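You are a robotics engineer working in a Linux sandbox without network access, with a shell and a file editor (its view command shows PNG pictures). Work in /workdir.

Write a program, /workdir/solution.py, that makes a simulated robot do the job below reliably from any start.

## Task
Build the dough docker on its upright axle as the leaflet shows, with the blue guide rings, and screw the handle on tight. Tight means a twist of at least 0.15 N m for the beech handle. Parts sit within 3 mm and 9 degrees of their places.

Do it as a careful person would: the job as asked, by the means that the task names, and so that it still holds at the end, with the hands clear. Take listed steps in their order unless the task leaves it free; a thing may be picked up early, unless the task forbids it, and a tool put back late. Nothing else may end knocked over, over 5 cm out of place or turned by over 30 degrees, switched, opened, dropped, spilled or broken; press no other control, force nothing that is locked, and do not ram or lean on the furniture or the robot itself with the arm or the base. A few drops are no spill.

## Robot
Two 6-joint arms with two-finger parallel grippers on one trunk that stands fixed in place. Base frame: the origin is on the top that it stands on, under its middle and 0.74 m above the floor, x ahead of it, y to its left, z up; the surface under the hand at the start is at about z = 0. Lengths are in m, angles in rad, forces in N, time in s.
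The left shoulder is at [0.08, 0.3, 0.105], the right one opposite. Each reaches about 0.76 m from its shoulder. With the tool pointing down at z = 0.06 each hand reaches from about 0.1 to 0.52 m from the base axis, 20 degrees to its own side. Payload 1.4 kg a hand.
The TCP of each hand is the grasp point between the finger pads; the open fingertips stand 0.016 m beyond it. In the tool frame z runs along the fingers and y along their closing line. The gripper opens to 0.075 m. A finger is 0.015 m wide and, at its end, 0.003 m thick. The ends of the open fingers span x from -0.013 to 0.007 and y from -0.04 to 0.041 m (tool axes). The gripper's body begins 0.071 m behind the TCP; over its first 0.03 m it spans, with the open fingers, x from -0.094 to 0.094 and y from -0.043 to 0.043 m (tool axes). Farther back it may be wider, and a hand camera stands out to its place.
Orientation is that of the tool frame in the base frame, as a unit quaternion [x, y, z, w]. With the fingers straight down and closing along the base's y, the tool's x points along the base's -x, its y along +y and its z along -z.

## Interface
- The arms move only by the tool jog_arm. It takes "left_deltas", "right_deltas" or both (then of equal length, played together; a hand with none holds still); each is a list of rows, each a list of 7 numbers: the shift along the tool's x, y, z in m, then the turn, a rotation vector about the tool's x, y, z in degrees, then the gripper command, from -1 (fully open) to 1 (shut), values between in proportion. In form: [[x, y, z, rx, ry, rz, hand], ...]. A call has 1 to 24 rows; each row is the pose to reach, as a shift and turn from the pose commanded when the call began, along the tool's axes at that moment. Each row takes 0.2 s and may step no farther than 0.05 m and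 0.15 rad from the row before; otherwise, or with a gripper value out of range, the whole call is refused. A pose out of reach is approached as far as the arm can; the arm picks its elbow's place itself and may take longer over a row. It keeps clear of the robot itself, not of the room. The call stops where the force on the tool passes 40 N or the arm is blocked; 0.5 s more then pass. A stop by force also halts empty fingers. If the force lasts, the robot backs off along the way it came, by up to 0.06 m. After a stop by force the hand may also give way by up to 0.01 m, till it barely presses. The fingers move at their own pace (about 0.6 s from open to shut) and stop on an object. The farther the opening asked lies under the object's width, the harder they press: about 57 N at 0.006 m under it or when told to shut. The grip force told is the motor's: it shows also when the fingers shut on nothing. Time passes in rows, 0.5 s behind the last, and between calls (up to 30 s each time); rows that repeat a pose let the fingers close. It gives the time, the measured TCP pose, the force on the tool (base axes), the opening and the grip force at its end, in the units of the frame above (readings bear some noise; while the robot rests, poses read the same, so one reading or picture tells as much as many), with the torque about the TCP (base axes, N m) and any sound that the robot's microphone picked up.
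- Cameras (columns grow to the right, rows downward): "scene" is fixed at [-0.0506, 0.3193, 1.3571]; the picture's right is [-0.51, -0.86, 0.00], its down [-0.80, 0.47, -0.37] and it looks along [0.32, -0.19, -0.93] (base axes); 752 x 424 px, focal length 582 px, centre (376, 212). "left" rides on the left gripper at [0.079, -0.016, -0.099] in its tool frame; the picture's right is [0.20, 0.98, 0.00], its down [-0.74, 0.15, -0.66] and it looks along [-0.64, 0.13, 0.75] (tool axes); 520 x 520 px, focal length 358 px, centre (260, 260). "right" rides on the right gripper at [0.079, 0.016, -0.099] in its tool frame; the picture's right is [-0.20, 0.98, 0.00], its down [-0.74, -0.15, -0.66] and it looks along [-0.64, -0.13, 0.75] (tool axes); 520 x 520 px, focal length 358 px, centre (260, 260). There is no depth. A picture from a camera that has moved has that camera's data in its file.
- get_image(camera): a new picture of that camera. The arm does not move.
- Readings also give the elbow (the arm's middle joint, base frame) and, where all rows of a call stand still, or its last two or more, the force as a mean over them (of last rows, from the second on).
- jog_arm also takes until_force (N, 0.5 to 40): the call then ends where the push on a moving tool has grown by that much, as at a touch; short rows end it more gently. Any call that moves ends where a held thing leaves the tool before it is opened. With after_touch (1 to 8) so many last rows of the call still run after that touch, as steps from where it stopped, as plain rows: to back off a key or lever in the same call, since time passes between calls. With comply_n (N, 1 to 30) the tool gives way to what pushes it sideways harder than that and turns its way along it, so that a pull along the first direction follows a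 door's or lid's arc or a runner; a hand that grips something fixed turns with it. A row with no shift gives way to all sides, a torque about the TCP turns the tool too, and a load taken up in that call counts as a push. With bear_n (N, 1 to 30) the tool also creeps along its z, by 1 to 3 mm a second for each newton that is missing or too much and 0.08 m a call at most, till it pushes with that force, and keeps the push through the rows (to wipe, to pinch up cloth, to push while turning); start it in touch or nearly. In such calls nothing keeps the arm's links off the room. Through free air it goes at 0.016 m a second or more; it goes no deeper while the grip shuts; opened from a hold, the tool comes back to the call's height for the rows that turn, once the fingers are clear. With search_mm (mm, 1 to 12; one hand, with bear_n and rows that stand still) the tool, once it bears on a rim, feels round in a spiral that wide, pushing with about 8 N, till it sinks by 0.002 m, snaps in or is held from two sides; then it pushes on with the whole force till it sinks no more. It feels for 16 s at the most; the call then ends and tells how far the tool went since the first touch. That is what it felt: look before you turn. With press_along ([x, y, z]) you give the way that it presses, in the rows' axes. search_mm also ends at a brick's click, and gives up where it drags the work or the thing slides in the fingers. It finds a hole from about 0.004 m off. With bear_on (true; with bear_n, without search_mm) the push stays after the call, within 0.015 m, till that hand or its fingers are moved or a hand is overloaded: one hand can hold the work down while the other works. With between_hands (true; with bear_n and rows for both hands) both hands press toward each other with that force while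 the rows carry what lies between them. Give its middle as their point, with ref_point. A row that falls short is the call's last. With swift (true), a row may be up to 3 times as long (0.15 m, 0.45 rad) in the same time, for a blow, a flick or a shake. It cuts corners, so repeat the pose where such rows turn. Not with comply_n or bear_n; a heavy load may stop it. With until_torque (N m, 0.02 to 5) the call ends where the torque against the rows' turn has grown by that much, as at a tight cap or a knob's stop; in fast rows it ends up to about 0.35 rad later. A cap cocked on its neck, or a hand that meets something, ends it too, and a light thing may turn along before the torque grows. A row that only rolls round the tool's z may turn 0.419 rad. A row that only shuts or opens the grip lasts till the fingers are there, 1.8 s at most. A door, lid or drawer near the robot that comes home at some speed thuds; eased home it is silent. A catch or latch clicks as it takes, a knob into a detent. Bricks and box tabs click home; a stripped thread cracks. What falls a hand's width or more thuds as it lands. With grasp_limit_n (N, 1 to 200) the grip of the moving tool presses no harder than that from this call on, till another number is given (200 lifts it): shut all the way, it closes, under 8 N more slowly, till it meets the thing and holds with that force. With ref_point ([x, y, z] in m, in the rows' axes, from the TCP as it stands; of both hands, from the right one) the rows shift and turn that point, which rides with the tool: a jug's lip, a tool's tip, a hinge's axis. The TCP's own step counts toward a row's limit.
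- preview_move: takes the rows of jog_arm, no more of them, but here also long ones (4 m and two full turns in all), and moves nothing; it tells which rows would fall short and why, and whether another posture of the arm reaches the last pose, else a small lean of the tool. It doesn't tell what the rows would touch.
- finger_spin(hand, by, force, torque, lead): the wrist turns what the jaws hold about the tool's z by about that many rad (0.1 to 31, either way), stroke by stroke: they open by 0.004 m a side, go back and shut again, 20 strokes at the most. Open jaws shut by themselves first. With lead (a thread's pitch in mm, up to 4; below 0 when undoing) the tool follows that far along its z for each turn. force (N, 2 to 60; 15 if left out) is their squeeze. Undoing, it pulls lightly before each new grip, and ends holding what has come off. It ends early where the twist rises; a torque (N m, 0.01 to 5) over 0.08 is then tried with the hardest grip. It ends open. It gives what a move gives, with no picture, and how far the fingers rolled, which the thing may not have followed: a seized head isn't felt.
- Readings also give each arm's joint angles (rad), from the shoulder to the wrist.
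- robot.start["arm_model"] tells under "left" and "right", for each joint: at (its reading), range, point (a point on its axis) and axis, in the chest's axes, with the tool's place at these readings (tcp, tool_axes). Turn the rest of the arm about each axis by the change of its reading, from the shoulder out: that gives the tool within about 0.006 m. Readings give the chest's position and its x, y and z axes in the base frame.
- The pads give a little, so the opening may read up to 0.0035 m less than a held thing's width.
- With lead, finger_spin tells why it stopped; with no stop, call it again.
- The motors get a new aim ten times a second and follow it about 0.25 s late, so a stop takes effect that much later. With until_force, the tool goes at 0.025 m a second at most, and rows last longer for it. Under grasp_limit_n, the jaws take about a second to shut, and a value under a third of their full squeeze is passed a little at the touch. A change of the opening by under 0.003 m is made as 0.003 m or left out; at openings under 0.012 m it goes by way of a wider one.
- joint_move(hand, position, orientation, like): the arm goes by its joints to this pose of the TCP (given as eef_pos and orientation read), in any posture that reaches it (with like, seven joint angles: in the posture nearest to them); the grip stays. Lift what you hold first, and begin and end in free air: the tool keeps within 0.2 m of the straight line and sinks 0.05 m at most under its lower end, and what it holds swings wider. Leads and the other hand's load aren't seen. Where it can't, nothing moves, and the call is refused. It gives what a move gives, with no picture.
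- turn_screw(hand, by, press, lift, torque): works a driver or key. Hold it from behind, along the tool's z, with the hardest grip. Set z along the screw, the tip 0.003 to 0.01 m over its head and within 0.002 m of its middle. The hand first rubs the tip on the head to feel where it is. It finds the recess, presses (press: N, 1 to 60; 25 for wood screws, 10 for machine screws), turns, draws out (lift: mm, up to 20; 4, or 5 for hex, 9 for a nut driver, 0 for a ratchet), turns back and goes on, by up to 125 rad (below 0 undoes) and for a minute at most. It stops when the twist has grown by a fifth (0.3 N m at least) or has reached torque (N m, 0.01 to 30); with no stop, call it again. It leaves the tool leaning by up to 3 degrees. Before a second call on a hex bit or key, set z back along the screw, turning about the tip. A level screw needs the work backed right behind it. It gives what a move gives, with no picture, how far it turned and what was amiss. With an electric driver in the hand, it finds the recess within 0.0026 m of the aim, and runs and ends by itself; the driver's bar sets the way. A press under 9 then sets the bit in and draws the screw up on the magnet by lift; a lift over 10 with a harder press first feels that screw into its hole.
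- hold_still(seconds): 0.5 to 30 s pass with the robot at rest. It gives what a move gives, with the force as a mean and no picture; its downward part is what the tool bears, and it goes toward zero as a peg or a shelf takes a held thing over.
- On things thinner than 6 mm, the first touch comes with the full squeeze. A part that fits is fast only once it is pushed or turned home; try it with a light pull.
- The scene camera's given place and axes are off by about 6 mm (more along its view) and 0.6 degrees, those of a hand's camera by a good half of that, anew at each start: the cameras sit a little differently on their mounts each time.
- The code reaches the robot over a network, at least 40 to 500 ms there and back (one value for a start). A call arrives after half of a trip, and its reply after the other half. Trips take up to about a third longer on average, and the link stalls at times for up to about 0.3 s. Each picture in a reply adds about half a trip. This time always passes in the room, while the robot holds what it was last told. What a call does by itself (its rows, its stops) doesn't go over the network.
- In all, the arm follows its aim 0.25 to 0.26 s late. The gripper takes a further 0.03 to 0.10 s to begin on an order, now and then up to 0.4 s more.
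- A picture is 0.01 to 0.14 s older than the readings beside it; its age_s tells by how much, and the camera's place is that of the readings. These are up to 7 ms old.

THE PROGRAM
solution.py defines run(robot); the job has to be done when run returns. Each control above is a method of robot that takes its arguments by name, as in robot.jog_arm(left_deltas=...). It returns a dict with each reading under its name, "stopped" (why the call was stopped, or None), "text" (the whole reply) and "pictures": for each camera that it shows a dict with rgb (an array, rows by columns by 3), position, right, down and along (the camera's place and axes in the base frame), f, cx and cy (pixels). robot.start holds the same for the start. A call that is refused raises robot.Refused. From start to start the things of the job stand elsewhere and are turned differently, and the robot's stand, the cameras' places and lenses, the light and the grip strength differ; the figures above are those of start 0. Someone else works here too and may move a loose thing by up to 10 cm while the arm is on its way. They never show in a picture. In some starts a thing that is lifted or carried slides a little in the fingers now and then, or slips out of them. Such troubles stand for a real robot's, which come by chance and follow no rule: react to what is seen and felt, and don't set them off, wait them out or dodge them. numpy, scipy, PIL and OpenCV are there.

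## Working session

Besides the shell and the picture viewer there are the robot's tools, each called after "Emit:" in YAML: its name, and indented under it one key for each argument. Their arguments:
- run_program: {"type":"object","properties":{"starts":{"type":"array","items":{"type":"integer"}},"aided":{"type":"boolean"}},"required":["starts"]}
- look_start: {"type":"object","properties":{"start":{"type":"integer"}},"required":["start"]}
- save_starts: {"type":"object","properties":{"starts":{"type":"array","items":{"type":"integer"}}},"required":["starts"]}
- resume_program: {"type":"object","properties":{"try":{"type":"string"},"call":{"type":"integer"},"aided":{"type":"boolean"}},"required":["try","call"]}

Start 0 reads:
clock: 0.0
left_eef_pos: [0.3974, 0.2955, 0.1163]
left_orientation: [0.0, 1.0, -0.003, -0.007]
left_force: [0.0, -0.9, -0.3]
left_moment: [-0.02, 0.01, -0.02]
left_grip_width: 0.0749
left_grip_force: 0.1
left_joint angles: [0.009, 0.442, 0.0, 1.321, 1.393, 1.564, 0.009]
left_elbow: [0.1929, 0.2988, 0.344]
right_eef_pos: [0.3963, -0.2965, 0.1216]
right_orientation: [0.002, 1.0, 0.003, -0.016]
right_force: [0.5, -0.4, 0.0]
right_moment: [0.0, 0.02, -0.02]
right_grip_width: 0.0749
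right_grip_force: 0.1
right_joint angles: [0.007, 0.457, 0.0, 1.281, 1.436, 1.566, 0.01]
right_elbow: [0.196, -0.2988, 0.3419]
chest position: [-0.0, -0.0, 0.105]
chest axes: [[1.0, 0.0, 0.0], [0.0, 1.0, 0.0], [0.0, 0.0, 1.0]]
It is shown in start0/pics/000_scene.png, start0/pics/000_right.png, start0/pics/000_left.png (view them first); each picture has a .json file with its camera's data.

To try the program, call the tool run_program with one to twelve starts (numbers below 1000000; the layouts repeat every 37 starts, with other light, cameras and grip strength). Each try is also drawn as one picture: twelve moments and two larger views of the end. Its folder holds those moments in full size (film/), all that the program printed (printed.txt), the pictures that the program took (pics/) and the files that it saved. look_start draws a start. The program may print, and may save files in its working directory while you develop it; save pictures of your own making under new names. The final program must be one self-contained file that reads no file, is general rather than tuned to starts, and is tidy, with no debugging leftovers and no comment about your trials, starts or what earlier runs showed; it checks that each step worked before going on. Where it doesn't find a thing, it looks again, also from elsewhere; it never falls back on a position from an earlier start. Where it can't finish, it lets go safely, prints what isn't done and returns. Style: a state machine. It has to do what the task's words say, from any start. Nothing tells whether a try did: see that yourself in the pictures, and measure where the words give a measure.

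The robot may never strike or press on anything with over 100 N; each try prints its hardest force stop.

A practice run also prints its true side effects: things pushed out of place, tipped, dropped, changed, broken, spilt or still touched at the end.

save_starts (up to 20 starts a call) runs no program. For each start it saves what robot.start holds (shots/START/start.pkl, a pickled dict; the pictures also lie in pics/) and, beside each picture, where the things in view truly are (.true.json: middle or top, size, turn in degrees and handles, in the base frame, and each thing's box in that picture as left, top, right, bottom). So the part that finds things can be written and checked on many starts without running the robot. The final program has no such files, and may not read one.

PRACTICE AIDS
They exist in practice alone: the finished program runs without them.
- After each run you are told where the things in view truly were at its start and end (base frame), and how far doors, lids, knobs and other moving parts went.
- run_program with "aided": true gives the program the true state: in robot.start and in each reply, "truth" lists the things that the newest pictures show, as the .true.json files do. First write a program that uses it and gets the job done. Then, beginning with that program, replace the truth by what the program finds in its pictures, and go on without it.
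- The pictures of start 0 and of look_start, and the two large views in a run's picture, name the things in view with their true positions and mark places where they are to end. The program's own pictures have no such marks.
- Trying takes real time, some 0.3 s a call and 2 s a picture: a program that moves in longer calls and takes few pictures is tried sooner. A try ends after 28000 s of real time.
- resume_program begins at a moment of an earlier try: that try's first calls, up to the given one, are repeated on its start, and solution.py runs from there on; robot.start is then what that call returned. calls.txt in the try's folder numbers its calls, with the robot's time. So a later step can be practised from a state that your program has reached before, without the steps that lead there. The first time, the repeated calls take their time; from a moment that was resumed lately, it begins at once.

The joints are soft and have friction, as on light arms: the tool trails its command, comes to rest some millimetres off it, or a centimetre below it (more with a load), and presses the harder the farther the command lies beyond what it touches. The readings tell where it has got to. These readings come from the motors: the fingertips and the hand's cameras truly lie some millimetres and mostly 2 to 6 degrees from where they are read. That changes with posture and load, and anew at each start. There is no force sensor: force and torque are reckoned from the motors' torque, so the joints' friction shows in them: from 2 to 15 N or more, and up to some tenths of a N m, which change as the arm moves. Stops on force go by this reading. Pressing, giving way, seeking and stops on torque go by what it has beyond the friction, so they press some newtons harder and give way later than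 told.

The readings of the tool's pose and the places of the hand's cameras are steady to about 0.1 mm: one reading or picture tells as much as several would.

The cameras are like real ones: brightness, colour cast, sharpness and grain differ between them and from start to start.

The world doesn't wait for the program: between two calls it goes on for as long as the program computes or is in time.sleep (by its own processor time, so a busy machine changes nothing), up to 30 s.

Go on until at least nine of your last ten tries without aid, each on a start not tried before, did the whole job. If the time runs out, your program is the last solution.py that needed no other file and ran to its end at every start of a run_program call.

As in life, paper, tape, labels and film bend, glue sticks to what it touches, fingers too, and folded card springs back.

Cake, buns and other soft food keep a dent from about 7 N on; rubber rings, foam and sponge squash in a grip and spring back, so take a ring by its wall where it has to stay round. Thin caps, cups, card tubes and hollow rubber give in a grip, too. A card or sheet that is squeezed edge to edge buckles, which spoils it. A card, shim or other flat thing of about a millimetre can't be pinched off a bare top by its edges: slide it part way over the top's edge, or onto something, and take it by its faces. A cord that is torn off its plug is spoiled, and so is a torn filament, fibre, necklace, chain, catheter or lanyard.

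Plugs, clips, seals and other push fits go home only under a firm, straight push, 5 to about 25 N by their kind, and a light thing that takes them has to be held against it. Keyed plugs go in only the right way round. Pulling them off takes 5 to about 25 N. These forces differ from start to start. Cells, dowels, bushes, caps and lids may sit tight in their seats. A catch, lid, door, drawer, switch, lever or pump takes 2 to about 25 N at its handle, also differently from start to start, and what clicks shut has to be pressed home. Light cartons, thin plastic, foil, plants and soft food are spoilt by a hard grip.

```bash
cd /workdir; ls -laR . | head -50; cat start0/pics/*.json; nproc; python3 -V
```

```text
.:
total 16
drwxr-xr-x  4 agent agent 4096 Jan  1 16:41 .
drwxr-xr-x 22 root  root  4096 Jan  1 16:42 ..
drwxr-xr-x  2 agent agent 4096 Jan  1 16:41 pics
drwxr-xr-x  3 agent agent 4096 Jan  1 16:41 start0

./pics:
total 8
drwxr-xr-x 2 agent agent 4096 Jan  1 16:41 .
drwxr-xr-x 4 agent agent 4096 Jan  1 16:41 ..

./start0:
total 12
drwxr-xr-x 3 agent agent 4096 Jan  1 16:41 .
drwxr-xr-x 4 agent agent 4096 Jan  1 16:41 ..
drwxr-xr-x 2 agent agent 4096 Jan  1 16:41 pics

./start0/pics:
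total 1052
drwxr-xr-x 2 agent agent   4096 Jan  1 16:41 .
drwxr-xr-x 3 agent agent   4096 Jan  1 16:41 ..
-rw-r--r-- 1 agent agent    198 Jan  1  1970 000_left.json
-rw-r--r-- 1 agent agent 325375 Jan  1  1970 000_left.png
-rw-r--r-- 1 agent agent    200 Jan  1  1970 000_right.json
-rw-r--r-- 1 agent agent 300505 Jan  1  1970 000_right.png
-rw-r--r-- 1 agent agent    199 Jan  1  1970 000_scene.json
-rw-r--r-- 1 agent agent 423018 Jan  1  1970 000_scene.png
{"position": [0.3193, 0.2789, 0.2171], "right": [-0.2043, 0.9789, -0.0037], "down": [0.7487, 0.1586, 0.6437], "along": [0.6307, 0.1288, -0.7653], "f": 357.8, "cx": 260.0, "cy": 260.0, "age_s": 0.12}{"position": [0.3203, -0.2807, 0.2233], "right": [0.206, 0.9786, -0.0022], "down": [0.7598, -0.1585, 0.6306], "along": [0.6168, -0.1316, -0.7761], "f": 357.8, "cx": 260.0, "cy": 260.0, "age_s": 0.095}{"position": [-0.0506, 0.3193, 1.3571], "right": [-0.507, -0.8619, 0.0], "down": [-0.8013, 0.4714, -0.3684], "along": [0.3175, -0.1868, -0.9297], "f": 582.5, "cx": 376.0, "cy": 212.0, "age_s": 0.115}2
Python 3.13.15
```

View /workdir/start0/pics/000_scene.png

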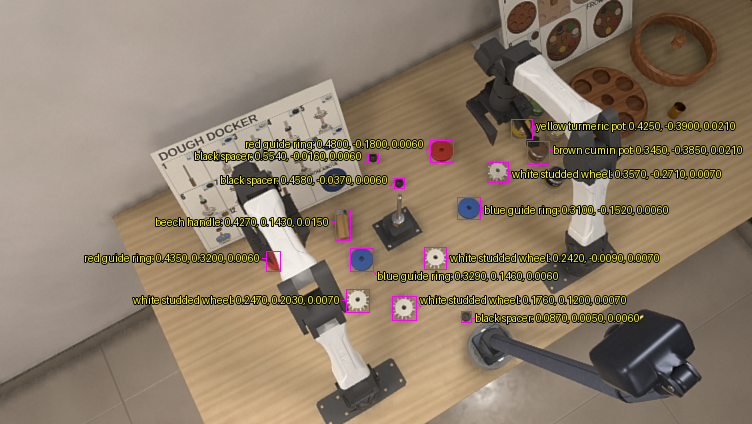

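View /workdir/start0/pics/000_right.png

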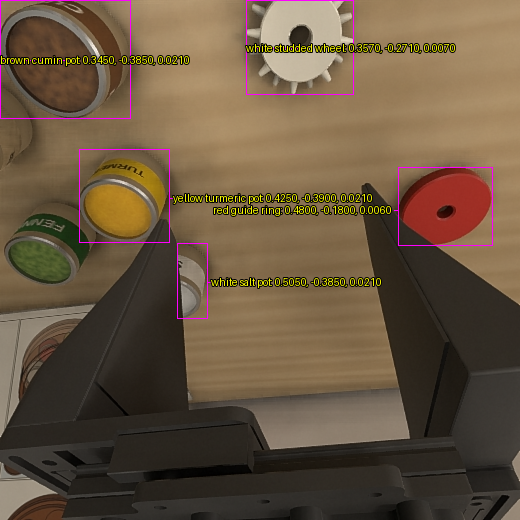

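View /workdir/start0/pics/000_left.png

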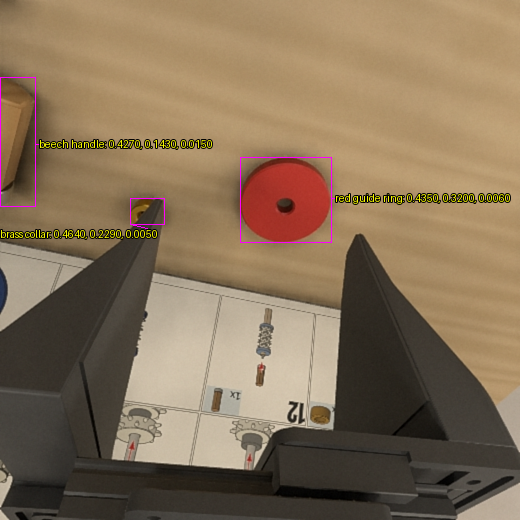

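Emit:
save_starts:
  starts: [0,1,2,3,4,5,6,7,8,9,10,11,12,13,14,15,16,17,18,19]

```text
shots/0: start.pkl, pics/000_scene.true.json, pics/000_right.true.json, pics/000_left.true.json
shots/1: start.pkl, pics/000_scene.true.json, pics/000_right.true.json, pics/000_left.true.json
shots/2: start.pkl, pics/000_scene.true.json, pics/000_right.true.json, pics/000_left.true.json
shots/3: start.pkl, pics/000_scene.true.json, pics/000_right.true.json, pics/000_left.true.json
shots/4: start.pkl, pics/000_scene.true.json, pics/000_right.true.json, pics/000_left.true.json
shots/5: start.pkl, pics/000_scene.true.json, pics/000_right.true.json, pics/000_left.true.json
shots/6: start.pkl, pics/000_scene.true.json, pics/000_right.true.json, pics/000_left.true.json
shots/7: start.pkl, pics/000_scene.true.json, pics/000_right.true.json, pics/000_left.true.json
shots/8: start.pkl, pics/000_scene.true.json, pics/000_right.true.json, pics/000_left.true.json
shots/9: start.pkl, pics/000_scene.true.json, pics/000_right.true.json, pics/000_left.true.json
shots/10: start.pkl, pics/000_scene.true.json, pics/000_right.true.json, pics/000_left.true.json
shots/11: start.pkl, pics/000_scene.true.json, pics/000_right.true.json, pics/000_left.true.json
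shots/12: start.pkl, pics/000_scene.true.json, pics/000_right.true.json, pics/000_left.true.json
shots/13: start.pkl, pics/000_scene.true.json, pics/000_right.true.json, pics/000_left.true.json
shots/14: start.pkl, pics/000_scene.true.json, pics/000_right.true.json, pics/000_left.true.json
shots/15: start.pkl, pics/000_scene.true.json, pics/000_right.true.json, pics/000_left.true.json
shots/16: start.pkl, pics/000_scene.true.json, pics/000_right.true.json, pics/000_left.true.json
shots/17: start.pkl, pics/000_scene.true.json, pics/000_right.true.json, pics/000_left.true.json
shots/18: start.pkl, pics/000_scene.true.json, pics/000_right.true.json, pics/000_left.true.json
shots/19: start.pkl, pics/000_scene.true.json, pics/000_right.true.json, pics/000_left.true.json
```

Emit:
look_start:
  start: 1

```text
clock: 0.0
left_eef_pos: [0.3954, 0.2964, 0.115]
left_orientation: [-0.001, 1.0, -0.003, -0.011]
left_force: [-0.2, -1.0, -0.2]
left_moment: [-0.06, 0.01, 0.01]
left_grip_width: 0.0749
left_grip_force: 0.1
left_joint angles: [0.007, 0.442, 0.0, 1.328, 1.395, 1.566, 0.009]
left_elbow: [0.193, 0.299, 0.3439]
right_eef_pos: [0.3974, -0.2959, 0.1204]
right_orientation: [0.0, 1.0, 0.003, -0.014]
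right_force: [-0.2, -0.1, -0.2]
right_moment: [0.0, 0.02, 0.0]
right_grip_width: 0.0749
right_grip_force: 0.0
right_joint angles: [0.009, 0.457, 0.0, 1.283, 1.429, 1.564, 0.007]
right_elbow: [0.1969, -0.2989, 0.3419]
chest position: [-0.0002, -0.0, 0.1049]
chest axes: [[1.0, 0.0, 0.0], [0.0, 1.0, 0.0], [0.0, 0.0, 1.0]]
pictures: runs/002_start1/pics/000_scene.png, runs/002_start1/pics/000_right.png, runs/002_start1/pics/000_left.png
```

```bash
cd /workdir; ls -R shots/0 runs; for c in scene left right; do cat shots/0/pics/000_$c.true.json; echo; done; python3 -c "
import pickle
d=pickle.load(open('shots/0/start.pkl','rb'))
for k,v in d.items():
    if k=='pictures':
        for c,p in v.items(): print(c,{kk:(vv if kk!='rgb' else vv.shape) for kk,vv in p.items()})
    else: print(k,repr(v))
"
```

```text
runs:
002_start1

runs/002_start1:
pics

runs/002_start1/pics:
000_left.json
000_left.png
000_right.json
000_right.png
000_scene.json
000_scene.png

shots/0:
pics
start.pkl

shots/0/pics:
000_left.json
000_left.png
000_left.true.json
000_right.json
000_right.png
000_right.true.json
000_scene.json
000_scene.png
000_scene.true.json
{"time_s": 0.0, "things": [{"name": "blue guide ring", "centre": [0.329, 0.146, 0.006], "size": [0.056, 0.056, 0.011], "yaw": -178.0, "tilt": 0, "foot_top_z": [0.0, 0.011], "box": [350, 248, 373, 271]}, {"name": "white studded wheel", "centre": [0.357, -0.271, 0.007], "size": [0.054, 0.054, 0.014], "yaw": 144.0, "tilt": 0, "foot_top_z": [0.0, 0.014], "box": [487, 162, 508, 182]}, {"name": "black spacer", "centre": [0.458, -0.037, 0.006], "size": [0.024, 0.024, 0.011], "yaw": 133.0, "tilt": 0, "foot_top_z": [0.0, 0.011], "box": [394, 178, 404, 188]}, {"name": "white studded wheel", "centre": [0.176, 0.12, 0.007], "size": [0.054, 0.054, 0.014],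 "yaw": 116.0, "tilt": 0, "foot_top_z": [0.0, 0.014], "box": [392, 296, 416, 320]}, {"name": "black spacer", "centre": [0.087, 0.005, 0.006], "size": [0.024, 0.024, 0.011], "yaw": 108.0, "tilt": 0, "foot_top_z": [0.0, 0.011], "box": [461, 311, 471, 322]}, {"name": "white studded wheel", "centre": [0.247, 0.203, 0.007], "size": [0.054, 0.054, 0.014], "yaw": 8.0, "tilt": 0, "foot_top_z": [0.0, 0.014], "box": [346, 289, 369, 312]}, {"name": "black spacer", "centre": [0.554, -0.016, 0.006], "size": [0.024, 0.024, 0.011], "yaw": 141.0, "tilt": 0, "foot_top_z": [0.0, 0.011], "box": [368, 153, 378, 163]}, {"name": "white studded wheel", "centre": [0.242, -0.009, 0.007], "size": [0.054, 0.054, 0.014], "yaw": -172.0, "tilt": 0, "foot_top_z": [0.0, 0.014], "box": [424, 247, 446, 269]}, {"name": "blue guide ring", "centre": [0.31, -0.152, 0.006], "size": [0.056, 0.056, 0.011], "yaw": -151.0, "tilt": 0, "foot_top_z": [0.0, 0.011], "box": [457, 197, 480, 219]}, {"name": "brass collar", "centre": [0.464, 0.229, 0.005], "size": [0.021, 0.021, 0.01], "yaw": -63.0, "tilt": 0, "foot_top_z": [0.0, 0.01]}, {"name": "beech handle", "centre": [0.427, 0.143, 0.015], "size": [0.03, 0.03, 0.072], "yaw": 158.0, "tilt": 91, "foot_top_z": [-0.001, 0.03], "box": [335, 209, 350, 240]}, {"name": "red guide ring", "centre": [0.435, 0.32, 0.006], "size": [0.06, 0.06, 0.011], "yaw": 90.0, "tilt": 0, "foot_top_z": [0.0, 0.011], "box": [266, 251, 280, 271]}, {"name": "yellow turmeric pot", "centre": [0.425, -0.39, 0.021], "size": [0.046, 0.046, 0.042], "yaw": 0.0, "tilt": 0, "foot_top_z": [0.0, 0.042], "box": [511, 119, 532, 139]}, {"name": "brown cumin pot", "centre": [0.345, -0.385, 0.021], "size": [0.046, 0.046, 0.042], "yaw": 0.0, "tilt": 0, "foot_top_z": [0.0, 0.042], "box": [527, 141, 549, 164]}, {"name":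 "white salt pot", "centre": [0.505, -0.385, 0.021], "size": [0.046, 0.046, 0.042], "yaw": 0.0, "tilt": 0, "foot_top_z": [0.0, 0.042]}, {"name": "red guide ring", "centre": [0.48, -0.18, 0.006], "size": [0.06, 0.06, 0.011], "yaw": 90.0, "tilt": 0, "foot_top_z": [0.0, 0.011], "box": [430, 140, 453, 162]}]}
{"time_s": 0.0, "things": [{"name": "blue guide ring", "centre": [0.329, 0.146, 0.006], "size": [0.056, 0.056, 0.011], "yaw": -178.0, "tilt": 0, "foot_top_z": [0.0, 0.011]}, {"name": "white studded wheel", "centre": [0.357, -0.271, 0.007], "size": [0.054, 0.054, 0.014], "yaw": 144.0, "tilt": 0, "foot_top_z": [0.0, 0.014]}, {"name": "black spacer", "centre": [0.458, -0.037, 0.006], "size": [0.024, 0.024, 0.011], "yaw": 133.0, "tilt": 0, "foot_top_z": [0.0, 0.011]}, {"name": "white studded wheel", "centre": [0.176, 0.12, 0.007], "size": [0.054, 0.054, 0.014], "yaw": 116.0, "tilt": 0, "foot_top_z": [0.0, 0.014]}, {"name": "black spacer", "centre": [0.087, 0.005, 0.006], "size": [0.024, 0.024, 0.011], "yaw": 108.0, "tilt": 0, "foot_top_z": [0.0, 0.011]}, {"name": "white studded wheel", "centre": [0.247, 0.203, 0.007], "size": [0.054, 0.054, 0.014], "yaw": 8.0, "tilt": 0, "foot_top_z": [0.0, 0.014]}, {"name": "black spacer", "centre": [0.554, -0.016, 0.006], "size": [0.024, 0.024, 0.011], "yaw": 141.0, "tilt": 0, "foot_top_z": [0.0, 0.011]}, {"name": "white studded wheel", "centre": [0.242, -0.009, 0.007], "size": [0.054, 0.054, 0.014], "yaw": -172.0, "tilt": 0, "foot_top_z": [0.0, 0.014]}, {"name": "blue guide ring", "centre": [0.31, -0.152, 0.006], "size": [0.056, 0.056, 0.011], "yaw": -151.0, "tilt": 0, "foot_top_z": [0.0, 0.011]}, {"name": "brass collar", "centre": [0.464, 0.229, 0.005], "size": [0.021, 0.021, 0.01], "yaw": -63.0, "tilt": 0, "foot_top_z": [0.0, 0.01], "box":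 [130, 198, 164, 224]}, {"name": "beech handle", "centre": [0.427, 0.143, 0.015], "size": [0.03, 0.03, 0.072], "yaw": 158.0, "tilt": 91, "foot_top_z": [-0.001, 0.03], "box": [0, 77, 35, 206]}, {"name": "red guide ring", "centre": [0.435, 0.32, 0.006], "size": [0.06, 0.06, 0.011], "yaw": 90.0, "tilt": 0, "foot_top_z": [0.0, 0.011], "box": [240, 157, 331, 242]}, {"name": "yellow turmeric pot", "centre": [0.425, -0.39, 0.021], "size": [0.046, 0.046, 0.042], "yaw": 0.0, "tilt": 0, "foot_top_z": [0.0, 0.042]}, {"name": "brown cumin pot", "centre": [0.345, -0.385, 0.021], "size": [0.046, 0.046, 0.042], "yaw": 0.0, "tilt": 0, "foot_top_z": [0.0, 0.042]}, {"name": "white salt pot", "centre": [0.505, -0.385, 0.021], "size": [0.046, 0.046, 0.042], "yaw": 0.0, "tilt": 0, "foot_top_z": [0.0, 0.042]}, {"name": "red guide ring", "centre": [0.48, -0.18, 0.006], "size": [0.06, 0.06, 0.011], "yaw": 90.0, "tilt": 0, "foot_top_z": [0.0, 0.011]}]}
{"time_s": 0.0, "things": [{"name": "blue guide ring", "centre": [0.329, 0.146, 0.006], "size": [0.056, 0.056, 0.011], "yaw": -178.0, "tilt": 0, "foot_top_z": [0.0, 0.011]}, {"name": "white studded wheel", "centre": [0.357, -0.271, 0.007], "size": [0.054, 0.054, 0.014], "yaw": 144.0, "tilt": 0, "foot_top_z": [0.0, 0.014], "box": [246, 0, 353, 94]}, {"name": "black spacer", "centre": [0.458, -0.037, 0.006], "size": [0.024, 0.024, 0.011], "yaw": 133.0, "tilt": 0, "foot_top_z": [0.0, 0.011]}, {"name": "white studded wheel", "centre": [0.176, 0.12, 0.007], "size": [0.054, 0.054, 0.014], "yaw": 116.0, "tilt": 0, "foot_top_z": [0.0, 0.014]}, {"name": "black spacer", "centre": [0.087, 0.005, 0.006], "size": [0.024, 0.024, 0.011], "yaw": 108.0, "tilt": 0, "foot_top_z": [0.0, 0.011]}, {"name": "white studded wheel", "centre": [0.247, 0.203, 0.007], "size":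 [0.054, 0.054, 0.014], "yaw": 8.0, "tilt": 0, "foot_top_z": [0.0, 0.014]}, {"name": "black spacer", "centre": [0.554, -0.016, 0.006], "size": [0.024, 0.024, 0.011], "yaw": 141.0, "tilt": 0, "foot_top_z": [0.0, 0.011]}, {"name": "white studded wheel", "centre": [0.242, -0.009, 0.007], "size": [0.054, 0.054, 0.014], "yaw": -172.0, "tilt": 0, "foot_top_z": [0.0, 0.014]}, {"name": "blue guide ring", "centre": [0.31, -0.152, 0.006], "size": [0.056, 0.056, 0.011], "yaw": -151.0, "tilt": 0, "foot_top_z": [0.0, 0.011]}, {"name": "brass collar", "centre": [0.464, 0.229, 0.005], "size": [0.021, 0.021, 0.01], "yaw": -63.0, "tilt": 0, "foot_top_z": [0.0, 0.01]}, {"name": "beech handle", "centre": [0.427, 0.143, 0.015], "size": [0.03, 0.03, 0.072], "yaw": 158.0, "tilt": 91, "foot_top_z": [-0.001, 0.03]}, {"name": "red guide ring", "centre": [0.435, 0.32, 0.006], "size": [0.06, 0.06, 0.011], "yaw": 90.0, "tilt": 0, "foot_top_z": [0.0, 0.011]}, {"name": "yellow turmeric pot", "centre": [0.425, -0.39, 0.021], "size": [0.046, 0.046, 0.042], "yaw": 0.0, "tilt": 0, "foot_top_z": [0.0, 0.042], "box": [79, 149, 169, 242]}, {"name": "brown cumin pot", "centre": [0.345, -0.385, 0.021], "size": [0.046, 0.046, 0.042], "yaw": 0.0, "tilt": 0, "foot_top_z": [0.0, 0.042], "box": [0, 0, 130, 118]}, {"name": "white salt pot", "centre": [0.505, -0.385, 0.021], "size": [0.046, 0.046, 0.042], "yaw": 0.0, "tilt": 0, "foot_top_z": [0.0, 0.042], "box": [177, 243, 207, 318]}, {"name": "red guide ring", "centre": [0.48, -0.18, 0.006], "size": [0.06, 0.06, 0.011], "yaw": 90.0, "tilt": 0, "foot_top_z": [0.0, 0.011], "box": [398, 167, 492, 245]}]}
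stopped None
text 'clock: 0.0\nleft_eef_pos: [0.3974, 0.2955, 0.1163]\nleft_orientation: [0.0, 1.0, -0.003, -0.007]\nleft_force: [0.0, -0.9, -0.3]\nleft_moment: [-0.02, 0.01, -0.02]\nleft_grip_width: 0.0749\nleft_grip_force: 0.1\nleft_joint angles: [0.009, 0.442, 0.0, 1.321, 1.393, 1.564, 0.009]\nleft_elbow: [0.1929, 0.2988, 0.344]\nright_eef_pos: [0.3963, -0.2965, 0.1216]\nright_orientation: [0.002, 1.0, 0.003, -0.016]\nright_force: [0.5, -0.4, 0.0]\nright_moment: [0.0, 0.02, -0.02]\nright_grip_width: 0.0749\nright_grip_force: 0.1\nright_joint angles: [0.007, 0.457, 0.0, 1.281, 1.436, 1.566, 0.01]\nright_elbow: [0.196, -0.2988, 0.3419]\nchest position: [-0.0, -0.0, 0.105]\nchest axes: [[1.0, 0.0, 0.0], [0.0, 1.0, 0.0], [0.0, 0.0, 1.0]]'
clock 0.0
left_eef_pos [0.3974, 0.2955, 0.1163]
left_orientation [0.0, 1.0, -0.003, -0.007]
left_force [0.0, -0.9, -0.3]
left_moment [-0.02, 0.01, -0.02]
left_grip_width 0.0749
left_grip_force 0.1
left_joint angles [0.009, 0.442, 0.0, 1.321, 1.393, 1.564, 0.009]
left_elbow [0.1929, 0.2988, 0.344]
right_eef_pos [0.3963, -0.2965, 0.1216]
right_orientation [0.002, 1.0, 0.003, -0.016]
right_force [0.5, -0.4, 0.0]
right_moment [0.0, 0.02, -0.02]
right_grip_width 0.0749
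right_grip_force 0.1
right_joint angles [0.007, 0.457, 0.0, 1.281, 1.436, 1.566, 0.01]
right_elbow [0.196, -0.2988, 0.3419]
chest position [-0.0, -0.0, 0.105]
chest axes [[1.0, 0.0, 0.0], [0.0, 1.0, 0.0], [0.0, 0.0, 1.0]]
scene {'position': array([-0.0506,  0.3193,  1.3571]), 'right': array([-0.507 , -0.8619,  0.    ]), 'down': array([-0.8013,  0.4714, -0.3684]), 'along': array([ 0.3175, -0.1868, -0.9297]), 'f': 582.5, 'cx': 376.0, 'cy': 212.0, 'age_s': 0.115, 'rgb': (424, 752, 3)}
right {'position': array([ 0.3203, -0.2807,  0.2233]), 'right': array([ 0.206 ,  0.9786, -0.0022]), 'down': array([ 0.7598, -0.1585,  0.6306]), 'along': array([ 0.6168, -0.1316, -0.7761]), 'f': 357.8, 'cx': 260.0, 'cy': 260.0, 'age_s': 0.095, 'rgb': (520, 520, 3)}
left {'position': array([0.3193, 0.2789, 0.2171]), 'right': array([-0.2043,  0.9789, -0.0037]), 'down': array([0.7487, 0.1586, 0.6437]), 'along': array([ 0.6307,  0.1288, -0.7653]), 'f': 357.8, 'cx': 260.0, 'cy': 260.0, 'age_s': 0.12, 'rgb': (520, 520, 3)}
arm_model {'left': {'at': [0.00838, 0.44087, 0.0, 1.32174, 1.39312, 1.56347, 0.00908], 'range': [[-2.58309, 3.01942], [-1.53589, 2.05949], [0.0, 0.0], [0.03491, 3.05433], [-1.53589, 1.53589], [0.03491, 3.10669], [-2.05949, 2.05949]], 'point': [[0.06, 0.3, -0.0409], [0.08, 0.2998, 0.0], [0.08, 0.2998, 0.0], [0.1927, 0.2989, 0.2388], [0.4446, 0.2968, 0.251], [0.483, 0.2965, 0.1764], [0.443, 0.2966, 0.1417]], 'axis': [[0.0, 0.0, -1.0], [0.0083, 1.0, 0.0], [0.0, 0.0, 0.0], [0.0083, 1.0, 0.0], [0.0083, 1.0, 0.0], [0.9999, -0.0083, -0.0142], [0.0143, 0.0071, 0.9999]], 'slides': [False, False, False, False, False, False, False], 'tcp': [0.3972, 0.2956, 0.0113], 'tool_axes': [[-0.9999, -0.0008, 0.0143], [-0.0009, 1.0, -0.0071], [-0.0143, -0.0071, -0.9999]]}, 'right': {'at': [0.00646, 0.45675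, 0.0, 1.28072, 1.43606, 1.56608, 0.00995], 'range': [[-2.58309, 3.01942], [-1.53589, 2.05949], [0.0, 0.0], [0.03491, 3.05433], [-1.53589, 1.53589], [0.03491, 3.10669], [-2.05949, 2.05949]], 'point': [[0.06, -0.3, -0.0409], [0.08, -0.2998, 0.0], [0.08, -0.2998, 0.0], [0.1964, -0.2991, 0.237], [0.448, -0.2975, 0.2555], [0.4851, -0.2972, 0.1803], [0.4445, -0.2973, 0.1463]], 'axis': [[0.0, 0.0, 1.0], [-0.0065, 1.0, 0.0], [0.0, 0.0, 0.0], [-0.0065, 1.0, 0.0], [-0.0065, 1.0, 0.0], [-0.9995, -0.0065, 0.0319], [-0.0319, 0.0046, -0.9995]], 'slides': [False, False, False, False, False, False, False], 'tcp': [0.3963, -0.2966, 0.0167], 'tool_axes': [[-0.9995, 0.0034, 0.0319], [0.0036, 1.0, 0.0044], [-0.0319, 0.0046, -0.9995]]}}
```

View /workdir/runs/002_start1/pics/000_scene.png

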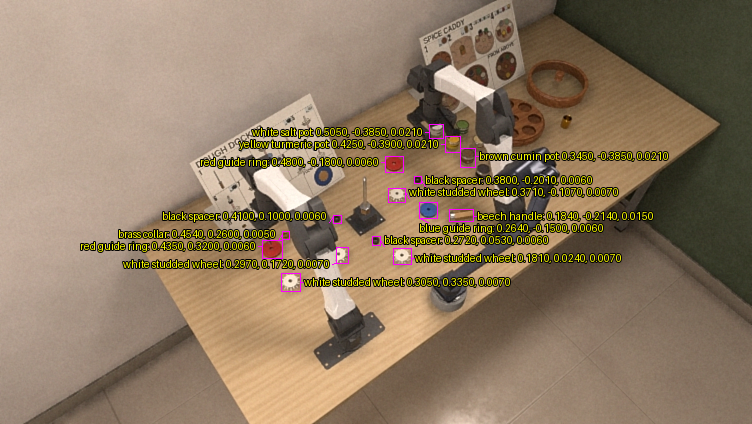

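Emit:
save_starts:
  starts: [20,21,22,23,24,25,26,27,28,29,30,31,32,33,34,35,36,37,38,39]

```text
shots/20: start.pkl, pics/000_scene.true.json, pics/000_right.true.json, pics/000_left.true.json
shots/21: start.pkl, pics/000_scene.true.json, pics/000_right.true.json, pics/000_left.true.json
shots/22: start.pkl, pics/000_scene.true.json, pics/000_right.true.json, pics/000_left.true.json
shots/23: start.pkl, pics/000_scene.true.json, pics/000_right.true.json, pics/000_left.true.json
shots/24: start.pkl, pics/000_scene.true.json, pics/000_right.true.json, pics/000_left.true.json
shots/25: start.pkl, pics/000_scene.true.json, pics/000_right.true.json, pics/000_left.true.json
shots/26: start.pkl, pics/000_scene.true.json, pics/000_right.true.json, pics/000_left.true.json
shots/27: start.pkl, pics/000_scene.true.json, pics/000_right.true.json, pics/000_left.true.json
shots/28: start.pkl, pics/000_scene.true.json, pics/000_right.true.json, pics/000_left.true.json
shots/29: start.pkl, pics/000_scene.true.json, pics/000_right.true.json, pics/000_left.true.json
shots/30: start.pkl, pics/000_scene.true.json, pics/000_right.true.json, pics/000_left.true.json
shots/31: start.pkl, pics/000_scene.true.json, pics/000_right.true.json, pics/000_left.true.json
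shots/32: start.pkl, pics/000_scene.true.json, pics/000_right.true.json, pics/000_left.true.json
shots/33: start.pkl, pics/000_scene.true.json, pics/000_right.true.json, pics/000_left.true.json
shots/34: start.pkl, pics/000_scene.true.json, pics/000_right.true.json, pics/000_left.true.json
shots/35: start.pkl, pics/000_scene.true.json, pics/000_right.true.json, pics/000_left.true.json
shots/36: start.pkl, pics/000_scene.true.json, pics/000_right.true.json, pics/000_left.true.json
shots/37: start.pkl, pics/000_scene.true.json, pics/000_right.true.json, pics/000_left.true.json
shots/38: start.pkl, pics/000_scene.true.json, pics/000_right.true.json, pics/000_left.true.json
shots/39: start.pkl, pics/000_scene.true.json, pics/000_right.true.json, pics/000_left.true.json
```

```bash
cd /workdir; mkdir -p dev; cat > dev/survey.py <<'E'
import pickle,json,numpy as np,cv2
for s in range(40):
    d=pickle.load(open(f'shots/{s}/start.pkl','rb'))
    p=d['pictures']['scene']
    t=json.load(open(f'shots/{s}/pics/000_scene.true.json'))['things']
    print(s,np.round(p['position'],2),np.round(p['along'],2),p['f'],p['rgb'].shape,d['pictures']['left']['f'],d['pictures']['left']['rgb'].shape,len(t))
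    o={}
    for x in t:
        if 'pot' in x['name']: continue
        o.setdefault(x['name'].split()[-1] if 'ring' not in x['name'] else x['name'].split()[0],[]).append(tuple(x['centre'][:2])+((x['yaw'],x['tilt']) if 'handle' in x['name'] else ()))
    print('    ',o)
E
python3 dev/survey.py
```

```text
0 [-0.05  0.32  1.36] [ 0.32 -0.19 -0.93] 582.5 (424, 752, 3) 357.8 (520, 520, 3) 16
     {'blue': [(0.329, 0.146), (0.31, -0.152)], 'wheel': [(0.357, -0.271), (0.176, 0.12), (0.247, 0.203), (0.242, -0.009)], 'spacer': [(0.458, -0.037), (0.087, 0.005), (0.554, -0.016)], 'collar': [(0.464, 0.229)], 'handle': [(0.427, 0.143, 158.0, 91)], 'red': [(0.435, 0.32), (0.48, -0.18)]}
1 [-0.5   0.64  1.49] [ 0.47 -0.35 -0.81] 582.5 (424, 752, 3) 357.8 (520, 520, 3) 16
     {'blue': [(0.409, 0.197), (0.264, -0.15)], 'wheel': [(0.371, -0.107), (0.181, 0.024), (0.305, 0.335), (0.297, 0.172)], 'spacer': [(0.41, 0.1), (0.38, -0.201), (0.272, 0.053)], 'collar': [(0.454, 0.26)], 'handle': [(0.184, -0.214, -116.0, 91)], 'red': [(0.435, 0.32), (0.48, -0.18)]}
2 [-0.08  0.17  1.21] [ 0.25  0.01 -0.97] 525.8 (424, 752, 3) 357.8 (520, 520, 3) 16
     {'blue': [(0.319, 0.497), (0.111, 0.127)], 'wheel': [(0.346, 0.406), (0.148, 0.376), (0.334, 0.295), (0.215, 0.481)], 'spacer': [(0.231, 0.294), (0.169, 0.244)], 'collar': [(0.246, 0.2)], 'handle': [(0.484, 0.277, 8.0, 91)], 'leaflet': [(0.534, -0.3)], 'caddy': [(0.275, -0.28)], 'red': [(0.335, 0.67)], 'axle': [(0.255, 0.38)]}
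3 [-0.    0.12  1.1 ] [ 0.24 -0.05 -0.97] 550.0 (424, 752, 3) 357.8 (520, 520, 3) 16
     {'blue': [(0.343, -0.086), (0.191, -0.182)], 'wheel': [(0.545, -0.063), (0.448, 0.082), (0.139, 0.07), (0.334, 0.156)], 'spacer': [(0.156, -0.119), (0.458, -0.005), (0.276, -0.183)], 'collar': [(0.387, 0.252)], 'handle': [(0.484, 0.181, -71.0, 91)], 'red': [(0.435, 0.32), (0.48, -0.18)]}
4 [-0.19 -0.04  1.37] [ 0.35  0.07 -0.94] 582.5 (424, 752, 3) 357.8 (520, 520, 3) 16
     {'blue': [(0.309, 0.181), (0.217, -0.176)], 'wheel': [(0.166, 0.167), (0.547, -0.04), (0.435, 0.073), (0.416, 0.218)], 'spacer': [(0.486, 0.252), (0.282, -0.05), (0.432, -0.047)], 'collar': [(0.441, 0.142)], 'handle': [(0.393, -0.189, -41.0, 91)], 'red': [(0.435, 0.32), (0.48, -0.18)]}
5 [ 0.   -0.07  1.  ] [ 0.3   0.08 -0.95] 430.3 (424, 752, 3) 357.8 (520, 520, 3) 16
     {'blue': [(0.147, 0.027), (0.587, -0.056)], 'wheel': [(0.43, -0.328), (0.524, -0.168), (0.235, -0.251), (0.278, -0.028)], 'spacer': [(0.301, 0.098), (0.251, 0.063), (0.356, 0.04)], 'collar': [(0.544, -0.002)], 'handle': [(0.63, -0.012, 131.0, 91)], 'leaflet': [(0.426, 0.256)], 'red': [(0.223, 0.18), (0.608, -0.141)], 'axle': [(0.371, -0.081)]}
6 [ 0.1  -0.15  1.06] [ 0.16  0.2  -0.97] 454.0 (424, 752, 3) 357.8 (520, 520, 3) 16
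     {'blue': [(0.178, 0.103), (0.356, -0.26)], 'wheel': [(0.202, -0.242), (0.468, -0.137), (0.155, -0.006), (0.341, 0.064)], 'spacer': [(0.432, 0.072), (0.224, -0.124), (0.314, 0.214)], 'collar': [(0.248, -0.076)], 'handle': [(0.259, -0.004, 96.0, 91)], 'red': [(0.435, 0.22), (0.48, -0.28)], 'axle': [(0.355, -0.07)]}
7 [0.01 0.08 1.05] [ 0.33 -0.01 -0.94] 478.1 (424, 752, 3) 357.8 (520, 520, 3) 16
     {'blue': [(0.452, -0.017), (0.281, -0.08)], 'wheel': [(0.424, 0.167), (0.186, -0.131), (0.193, 0.194), (0.35, 0.331)], 'spacer': [(0.595, -0.027), (0.358, -0.121), (0.249, 0.002)], 'collar': [(0.131, 0.249)], 'handle': [(0.482, -0.093, -9.0, 91)], 'red': [(0.435, 0.32), (0.48, -0.18)]}
8 [-0.1  -0.31  1.39] [ 0.28  0.21 -0.94] 582.5 (424, 752, 3) 357.8 (520, 520, 3) 16
     {'blue': [(0.431, 0.07), (0.151, -0.046)], 'wheel': [(0.488, -0.145), (0.307, -0.3), (0.255, 0.186), (0.341, 0.057)], 'spacer': [(0.439, -0.069), (0.22, 0.097), (0.446, -0.021)], 'collar': [(0.267, -0.175)], 'handle': [(0.242, -0.015, 79.0, 91)], 'red': [(0.435, 0.22), (0.48, -0.28)], 'leaflet': [(0.607, 0.184)]}
9 [-0.42  0.98  0.62] [ 0.6  -0.71 -0.38] 582.5 (424, 752, 3) 357.8 (520, 520, 3) 16
     {'blue': [(0.256, 0.298)], 'wheel': [(0.537, -0.04), (0.386, -0.118), (0.198, 0.08), (0.365, 0.14)], 'spacer': [(0.312, -0.177), (0.186, -0.039), (0.485, 0.076)], 'collar': [(0.42, -0.207)], 'handle': [(0.464, 0.259, -34.0, 91)], 'red': [(0.435, 0.32), (0.48, -0.18)]}
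10 [0.06 0.14 1.13] [ 0.19 -0.05 -0.98] 559.9 (424, 752, 3) 357.8 (520, 520, 3) 16
     {'blue': [(0.489, 0.049), (0.147, -0.151)], 'wheel': [(0.418, 0.196), (0.345, -0.166), (0.179, 0.139), (0.266, 0.131)], 'spacer': [(0.334, 0.204), (0.477, 0.124), (0.455, -0.035)], 'collar': [(0.388, 0.092)], 'handle': [(0.193, -0.029, -130.0, 91)], 'red': [(0.435, 0.32), (0.48, -0.18)]}
11 [0.02 0.17 1.1 ] [ 0.29 -0.13 -0.95] 582.5 (424, 752, 3) 357.8 (520, 520, 3) 16
     {'blue': [(0.434, -0.061), (0.209, -0.203)], 'wheel': [(0.311, 0.15), (0.367, -0.179), (0.449, 0.203), (0.172, 0.077)], 'spacer': [(0.493, 0.067), (0.105, -0.017), (0.444, 0.119)], 'collar': [(0.299, -0.105)], 'handle': [(0.237, -0.015, 71.0, 91)], 'red': [(0.435, 0.32), (0.48, -0.18)]}
12 [-0.13  0.09  1.08] [ 0.35 -0.01 -0.94] 527.4 (424, 752, 3) 357.8 (520, 520, 3) 16
     {'blue': [(0.431, 0.183), (0.148, 0.008)], 'wheel': [(0.357, -0.18), (0.132, -0.082), (0.203, 0.167), (0.327, 0.229)], 'spacer': [(0.366, -0.107), (0.45, 0.111), (0.28, 0.066)], 'collar': [(0.243, -0.269)], 'handle': [(0.456, 0.037, 93.0, 91)], 'red': [(0.435, 0.32), (0.48, -0.18)]}
13 [-0.56 -0.75  0.83] [ 0.66  0.55 -0.52] 582.5 (424, 752, 3) 357.8 (520, 520, 3) 16
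     {'blue': [(0.217, 0.012), (0.446, -0.148)], 'spacer': [(0.29, 0.12), (0.278, -0.117), (0.29, 0.006)], 'wheel': [(0.33, -0.349), (0.439, -0.047), (0.347, -0.188)], 'collar': [(0.373, 0.087)], 'handle': [(0.54, -0.12, 127.0, 91)], 'red': [(0.435, 0.22), (0.48, -0.28)], 'leaflet': [(0.613, 0.187)], 'axle': [(0.355, -0.07)]}
14 [-0.08  0.01  0.63] [ 0.61  0.05 -0.79] 306.2 (424, 752, 3) 357.8 (520, 520, 3) 16
     {'blue': [(0.481, 0.142), (0.147, -0.118)], 'wheel': [(0.465, 0.031), (0.426, -0.086), (0.409, 0.24), (0.319, 0.281)], 'spacer': [(0.292, 0.125), (0.183, 0.131), (0.338, 0.168)], 'collar': [(0.261, 0.042)], 'handle': [(0.571, -0.034, -171.0, 91)], 'red': [(0.435, 0.32), (0.48, -0.18)]}
15 [-0.18 -0.32  0.95] [ 0.45  0.58 -0.67] 582.5 (424, 752, 3) 357.8 (520, 520, 3) 16
     {'blue': [(0.413, 0.568), (0.276, 0.567)], 'wheel': [(0.202, 0.333), (0.32, 0.27), (0.159, 0.433), (0.207, 0.659)], 'spacer': [(0.366, 0.43), (0.388, 0.354), (0.535, 0.301)], 'collar': [(0.318, 0.367)], 'handle': [(0.265, 0.185, 174.0, 91)], 'caddy': [(0.325, -0.23)], 'leaflet': [(0.584, -0.25)], 'red': [(0.385, 0.72)], 'axle': [(0.305, 0.43)]}
16 [-0.05  0.2   1.12] [ 0.31 -0.09 -0.95] 582.5 (424, 752, 3) 357.8 (520, 520, 3) 16
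     {'blue': [(0.456, 0.073), (0.1, -0.155)], 'wheel': [(0.431, -0.078), (0.27, -0.262), (0.251, -0.035), (0.384, 0.236)], 'spacer': [(0.29, 0.242), (0.357, 0.169), (0.256, 0.147)], 'collar': [(0.329, -0.159)], 'handle': [(0.199, 0.161, 96.0, 91)], 'red': [(0.435, 0.32), (0.48, -0.18)]}
17 [-0.07 -0.02  1.4 ] [ 0.31  0.07 -0.95] 582.5 (424, 752, 3) 357.8 (520, 520, 3) 16
     {'blue': [(0.461, 0.071), (0.403, -0.206)], 'wheel': [(0.142, -0.085), (0.551, 0.029), (0.208, 0.041), (0.371, 0.286)], 'spacer': [(0.481, -0.016), (0.301, -0.025), (0.352, 0.048)], 'collar': [(0.271, 0.254)], 'handle': [(0.467, 0.231, -143.0, 91)]}
18 [-0.01  0.11  1.07] [ 0.31 -0.02 -0.95] 528.1 (424, 752, 3) 357.8 (520, 520, 3) 16
     {'blue': [(0.539, -0.068), (0.296, -0.205)], 'wheel': [(0.403, 0.153), (0.341, -0.068), (0.191, 0.075), (0.261, 0.305)], 'spacer': [(0.237, -0.117), (0.147, -0.131), (0.324, 0.148)], 'collar': [(0.279, 0.078)], 'handle': [(0.45, 0.054, 96.0, 91)], 'red': [(0.435, 0.32), (0.48, -0.18)]}
19 [-0.11 -0.33  0.95] [ 0.4   0.45 -0.8 ] 533.7 (424, 752, 3) 357.8 (520, 520, 3) 16
     {'blue': [(0.579, 0.111), (0.156, 0.102)], 'wheel': [(0.5, -0.164), (0.374, -0.082), (0.387, 0.033), (0.255, 0.255)], 'spacer': [(0.156, -0.008), (0.331, -0.175), (0.282, 0.095)], 'collar': [(0.385, 0.239)], 'handle': [(0.288, 0.01, -39.0, 91)]}
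20 [0.09 0.11 1.09] [ 0.16 -0.01 -0.99] 509.3 (424, 752, 3) 357.8 (520, 520, 3) 16
     {'blue': [(0.444, 0.075), (0.28, -0.167)], 'wheel': [(0.339, 0.279), (0.517, -0.064), (0.192, 0.18), (0.332, 0.144)], 'spacer': [(0.2, 0.061), (0.127, 0.012), (0.268, 0.078)], 'collar': [(0.589, -0.067)], 'handle': [(0.303, -0.067, -47.0, 91)], 'red': [(0.435, 0.32), (0.48, -0.18)]}
21 [-0.05 -0.45  0.92] [ 0.28  0.7  -0.66] 582.5 (424, 752, 3) 357.8 (520, 520, 3) 16
     {'blue': [(0.227, 0.349), (0.347, 0.092)], 'wheel': [(0.416, 0.268), (0.586, 0.308), (0.34, 0.577)], 'spacer': [(0.237, 0.483), (0.28, 0.27), (0.379, 0.187)], 'collar': [(0.189, 0.203)], 'handle': [(0.477, 0.459, -70.0, 91)], 'caddy': [(0.375, -0.28)], 'leaflet': [(0.634, -0.3)], 'red': [(0.435, 0.67)]}
22 [-0.26  0.82  0.96] [ 0.48 -0.62 -0.62] 582.5 (424, 752, 3) 357.8 (520, 520, 3) 16
     {'wheel': [(0.348, 0.152), (0.359, -0.35), (0.153, 0.063), (0.45, -0.137)], 'spacer': [(0.35, 0.214), (0.268, -0.178), (0.407, -0.246)], 'blue': [(0.247, 0.049)], 'collar': [(0.32, -0.136)], 'handle': [(0.256, -0.279, -72.0, 91)], 'red': [(0.435, 0.22), (0.48, -0.28)], 'axle': [(0.355, -0.07)]}
23 [-0.07  0.44  1.2 ] [ 0.3  -0.05 -0.95] 562.6 (424, 752, 3) 357.8 (520, 520, 3) 16
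     {'blue': [(0.509, 0.276), (0.403, 0.601)], 'wheel': [(0.174, 0.347), (0.34, 0.242), (0.225, 0.67), (0.387, 0.692)], 'spacer': [(0.253, 0.36), (0.131, 0.509), (0.298, 0.569)], 'collar': [(0.074, 0.661)], 'handle': [(0.223, 0.176, 85.0, 91)], 'red': [(0.43, 0.27)], 'caddy': [(0.325, -0.18)], 'leaflet': [(0.584, -0.2)], 'axle': [(0.305, 0.48)]}
24 [-0.2  -0.5   0.82] [ 0.37  0.75 -0.55] 582.5 (424, 752, 3) 357.8 (520, 520, 3) 16
     {'blue': [(0.305, 0.535), (0.201, 0.199)], 'wheel': [(0.212, 0.351), (0.547, 0.313), (0.412, 0.582), (0.303, 0.708)], 'spacer': [(0.193, 0.439), (0.431, 0.459), (0.439, 0.346)], 'collar': [(0.467, 0.502)], 'handle': [(0.391, 0.19, 29.0, 91)], 'caddy': [(0.375, -0.23)], 'leaflet': [(0.634, -0.25)], 'axle': [(0.355, 0.43)]}
25 [-0.1   0.35  1.4 ] [ 0.28 -0.21 -0.94] 582.5 (424, 752, 3) 357.8 (520, 520, 3) 16
     {'blue': [(0.162, 0.06), (0.284, -0.134)], 'wheel': [(0.244, 0.015), (0.376, -0.143), (0.473, 0.088), (0.348, 0.229)], 'spacer': [(0.159, -0.076), (0.25, -0.293), (0.282, 0.167)], 'collar': [(0.392, -0.034)], 'handle': [(0.369, -0.287, -31.0, 91)], 'red': [(0.435, 0.32), (0.48, -0.18)]}
26 [-0.07  0.12  1.09] [ 0.38 -0.04 -0.92] 582.5 (424, 752, 3) 357.8 (520, 520, 3) 16
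     {'blue': [(0.462, 0.17), (0.287, -0.059)], 'wheel': [(0.138, 0.045), (0.42, -0.097), (0.158, 0.134), (0.272, 0.138)], 'spacer': [(0.125, -0.051), (0.382, -0.232), (0.503, 0.0)], 'collar': [(0.255, 0.067)], 'handle': [(0.562, -0.037, 60.0, 91)], 'red': [(0.435, 0.32), (0.48, -0.18)]}
27 [-0.05  0.12  1.12] [ 0.27  0.01 -0.96] 476.8 (424, 752, 3) 357.8 (520, 520, 3) 16
     {'blue': [(0.503, 0.002), (0.22, -0.098)], 'wheel': [(0.398, -0.145), (0.346, -0.054), (0.231, 0.152), (0.297, 0.312)], 'spacer': [(0.143, 0.062), (0.334, -0.243), (0.147, 0.106)], 'collar': [(0.45, 0.159)], 'handle': [(0.332, 0.156, -127.0, 91)], 'red': [(0.435, 0.32), (0.48, -0.18)]}
28 [-0.23 -0.14  1.42] [ 0.36  0.26 -0.9 ] 582.5 (424, 752, 3) 357.8 (520, 520, 3) 16
     {'blue': [(0.33, 0.013), (0.471, 0.114)], 'wheel': [(0.418, 0.023), (0.354, -0.2), (0.421, 0.296), (0.219, 0.268)], 'spacer': [(0.174, 0.42), (0.326, 0.231), (0.261, 0.103)], 'collar': [(0.323, -0.052)], 'handle': [(0.176, -0.104, 158.0, 91)]}
29 [0.03 0.04 1.04] [ 0.25 -0.05 -0.97] 564.5 (424, 752, 3) 357.8 (520, 520, 3) 16
     {'blue': [(0.337, 0.239), (0.208, -0.205)], 'wheel': [(0.334, -0.193), (0.469, -0.027), (0.424, 0.09), (0.208, 0.064)], 'spacer': [(0.272, 0.142), (0.401, 0.012), (0.286, 0.002)], 'collar': [(0.204, 0.132)], 'handle': [(0.201, -0.086, -150.0, 91)], 'red': [(0.48, -0.28), (0.435, 0.22)], 'axle': [(0.355, -0.07)]}
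30 [-0.23  0.02  1.41] [ 0.41  0.04 -0.91] 582.5 (424, 752, 3) 357.8 (520, 520, 3) 16
     {'blue': [(0.453, 0.039), (0.203, 0.046)], 'wheel': [(0.266, -0.043), (0.291, -0.133), (0.236, 0.249), (0.311, 0.141)], 'spacer': [(0.169, -0.025), (0.261, -0.235), (0.4, 0.214)], 'collar': [(0.475, 0.203)], 'handle': [(0.434, -0.07, -14.0, 91)], 'red': [(0.435, 0.32), (0.48, -0.18)]}
31 [-0.69 -1.06  0.83] [ 0.63  0.65 -0.42] 582.5 (424, 752, 3) 357.8 (520, 520, 3) 16
     {'blue': [(0.39, 0.179)], 'wheel': [(0.403, 0.01), (0.381, -0.117), (0.298, 0.11), (0.189, -0.055)], 'spacer': [(0.477, -0.154), (0.187, 0.035), (0.455, -0.099)], 'collar': [(0.074, -0.028)], 'handle': [(0.526, -0.072, -118.0, 91)], 'red': [(0.385, 0.27), (0.43, -0.23)], 'leaflet': [(0.566, 0.197)]}
32 [-0.02 -0.07  1.  ] [ 0.29  0.15 -0.95] 546.1 (424, 752, 3) 357.8 (520, 520, 3) 16
     {'blue': [(0.201, 0.116), (0.397, -0.103)], 'wheel': [(0.076, -0.098), (0.355, -0.192), (0.367, 0.061), (0.058, 0.117)], 'spacer': [(0.473, 0.082), (0.226, -0.232), (0.249, 0.241)], 'collar': [(0.244, 0.026)], 'handle': [(0.559, 0.041, -177.0, 91)], 'leaflet': [(0.342, 0.342)], 'red': [(0.152, 0.251)]}
33 [-0.24 -0.23  1.39] [ 0.33  0.13 -0.93] 582.5 (424, 752, 3) 357.8 (520, 520, 3) 16
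     {'blue': [(0.308, 0.195), (0.296, -0.247)], 'wheel': [(0.256, -0.366), (0.227, -0.065), (0.363, 0.042), (0.408, 0.145)], 'spacer': [(0.122, -0.084), (0.38, -0.177), (0.274, -0.166)], 'collar': [(0.573, -0.099)], 'handle': [(0.452, -0.186, -9.0, 91)], 'red': [(0.435, 0.22), (0.48, -0.28)], 'axle': [(0.355, -0.07)]}
34 [-0.02  0.05  1.09] [ 0.25  0.01 -0.97] 489.6 (424, 752, 3) 357.8 (520, 520, 3) 16
     {'blue': [(0.459, 0.16), (0.167, 0.146)], 'wheel': [(0.561, -0.048), (0.475, -0.002), (0.306, -0.132), (0.277, 0.209)], 'spacer': [(0.451, 0.077), (0.399, -0.286), (0.387, 0.117)], 'collar': [(0.335, 0.135)], 'handle': [(0.22, 0.02, -45.0, 91)], 'red': [(0.435, 0.32), (0.48, -0.18)]}
35 [-0.08 -0.22  1.06] [ 0.36  0.55 -0.75] 582.5 (424, 752, 3) 357.8 (520, 520, 3) 16
     {'blue': [(0.396, 0.283), (0.483, 0.398)], 'wheel': [(0.294, 0.356), (0.223, 0.274), (0.294, 0.577), (0.438, 0.62)], 'spacer': [(0.389, 0.543), (0.287, 0.256), (0.37, 0.496)], 'collar': [(0.314, 0.187)], 'handle': [(0.271, 0.427, -121.0, 91)], 'caddy': [(0.375, -0.23)], 'leaflet': [(0.634, -0.25)], 'axle': [(0.355, 0.43)]}
36 [0.01 0.46 1.26] [ 0.28 -0.03 -0.96] 424.4 (424, 752, 3) 357.8 (520, 520, 3) 16
     {'blue': [(0.443, 0.485), (0.346, 0.131)], 'wheel': [(0.271, 0.578), (0.393, 0.291), (0.447, 0.569), (0.182, 0.692)], 'spacer': [(0.173, 0.562), (0.515, 0.385)], 'collar': [(0.368, 0.226)], 'handle': [(0.253, 0.418, 47.0, 91)], 'caddy': [(0.375, -0.23)], 'axle': [(0.355, 0.43)], 'red': [(0.48, 0.22)], 'leaflet': [(0.634, -0.25)]}
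37 [-0.13 -0.39  0.84] [ 0.45  0.49 -0.74] 582.5 (424, 752, 3) 357.8 (520, 520, 3) 16
     {'blue': [(0.329, 0.146), (0.31, -0.152)], 'wheel': [(0.357, -0.271), (0.176, 0.12), (0.247, 0.203), (0.242, -0.009)], 'spacer': [(0.458, -0.037), (0.087, 0.005), (0.554, -0.016)], 'collar': [(0.464, 0.229)], 'handle': [(0.427, 0.143, 158.0, 91)], 'red': [(0.435, 0.32), (0.48, -0.18)]}
38 [-0.64  0.93  1.19] [ 0.56 -0.53 -0.63] 582.5 (424, 752, 3) 357.8 (520, 520, 3) 16
     {'blue': [(0.409, 0.197), (0.264, -0.15)], 'wheel': [(0.371, -0.107), (0.181, 0.024), (0.305, 0.335)], 'spacer': [(0.38, -0.201), (0.272, 0.053)], 'collar': [(0.454, 0.26)], 'handle': [(0.184, -0.214, -116.0, 91)], 'red': [(0.435, 0.32), (0.48, -0.18)]}
39 [-0.15 -0.01  1.17] [ 0.29  0.38 -0.88] 562.5 (424, 752, 3) 357.8 (520, 520, 3) 16
     {'blue': [(0.319, 0.497), (0.111, 0.127)], 'wheel': [(0.346, 0.406), (0.148, 0.376), (0.334, 0.295), (0.215, 0.481)], 'spacer': [(0.125, 0.467), (0.231, 0.294), (0.169, 0.244)], 'collar': [(0.246, 0.2)], 'handle': [(0.484, 0.277, 8.0, 91)], 'leaflet': [(0.534, -0.3)], 'caddy': [(0.275, -0.28)], 'red': [(0.335, 0.67)]}
```

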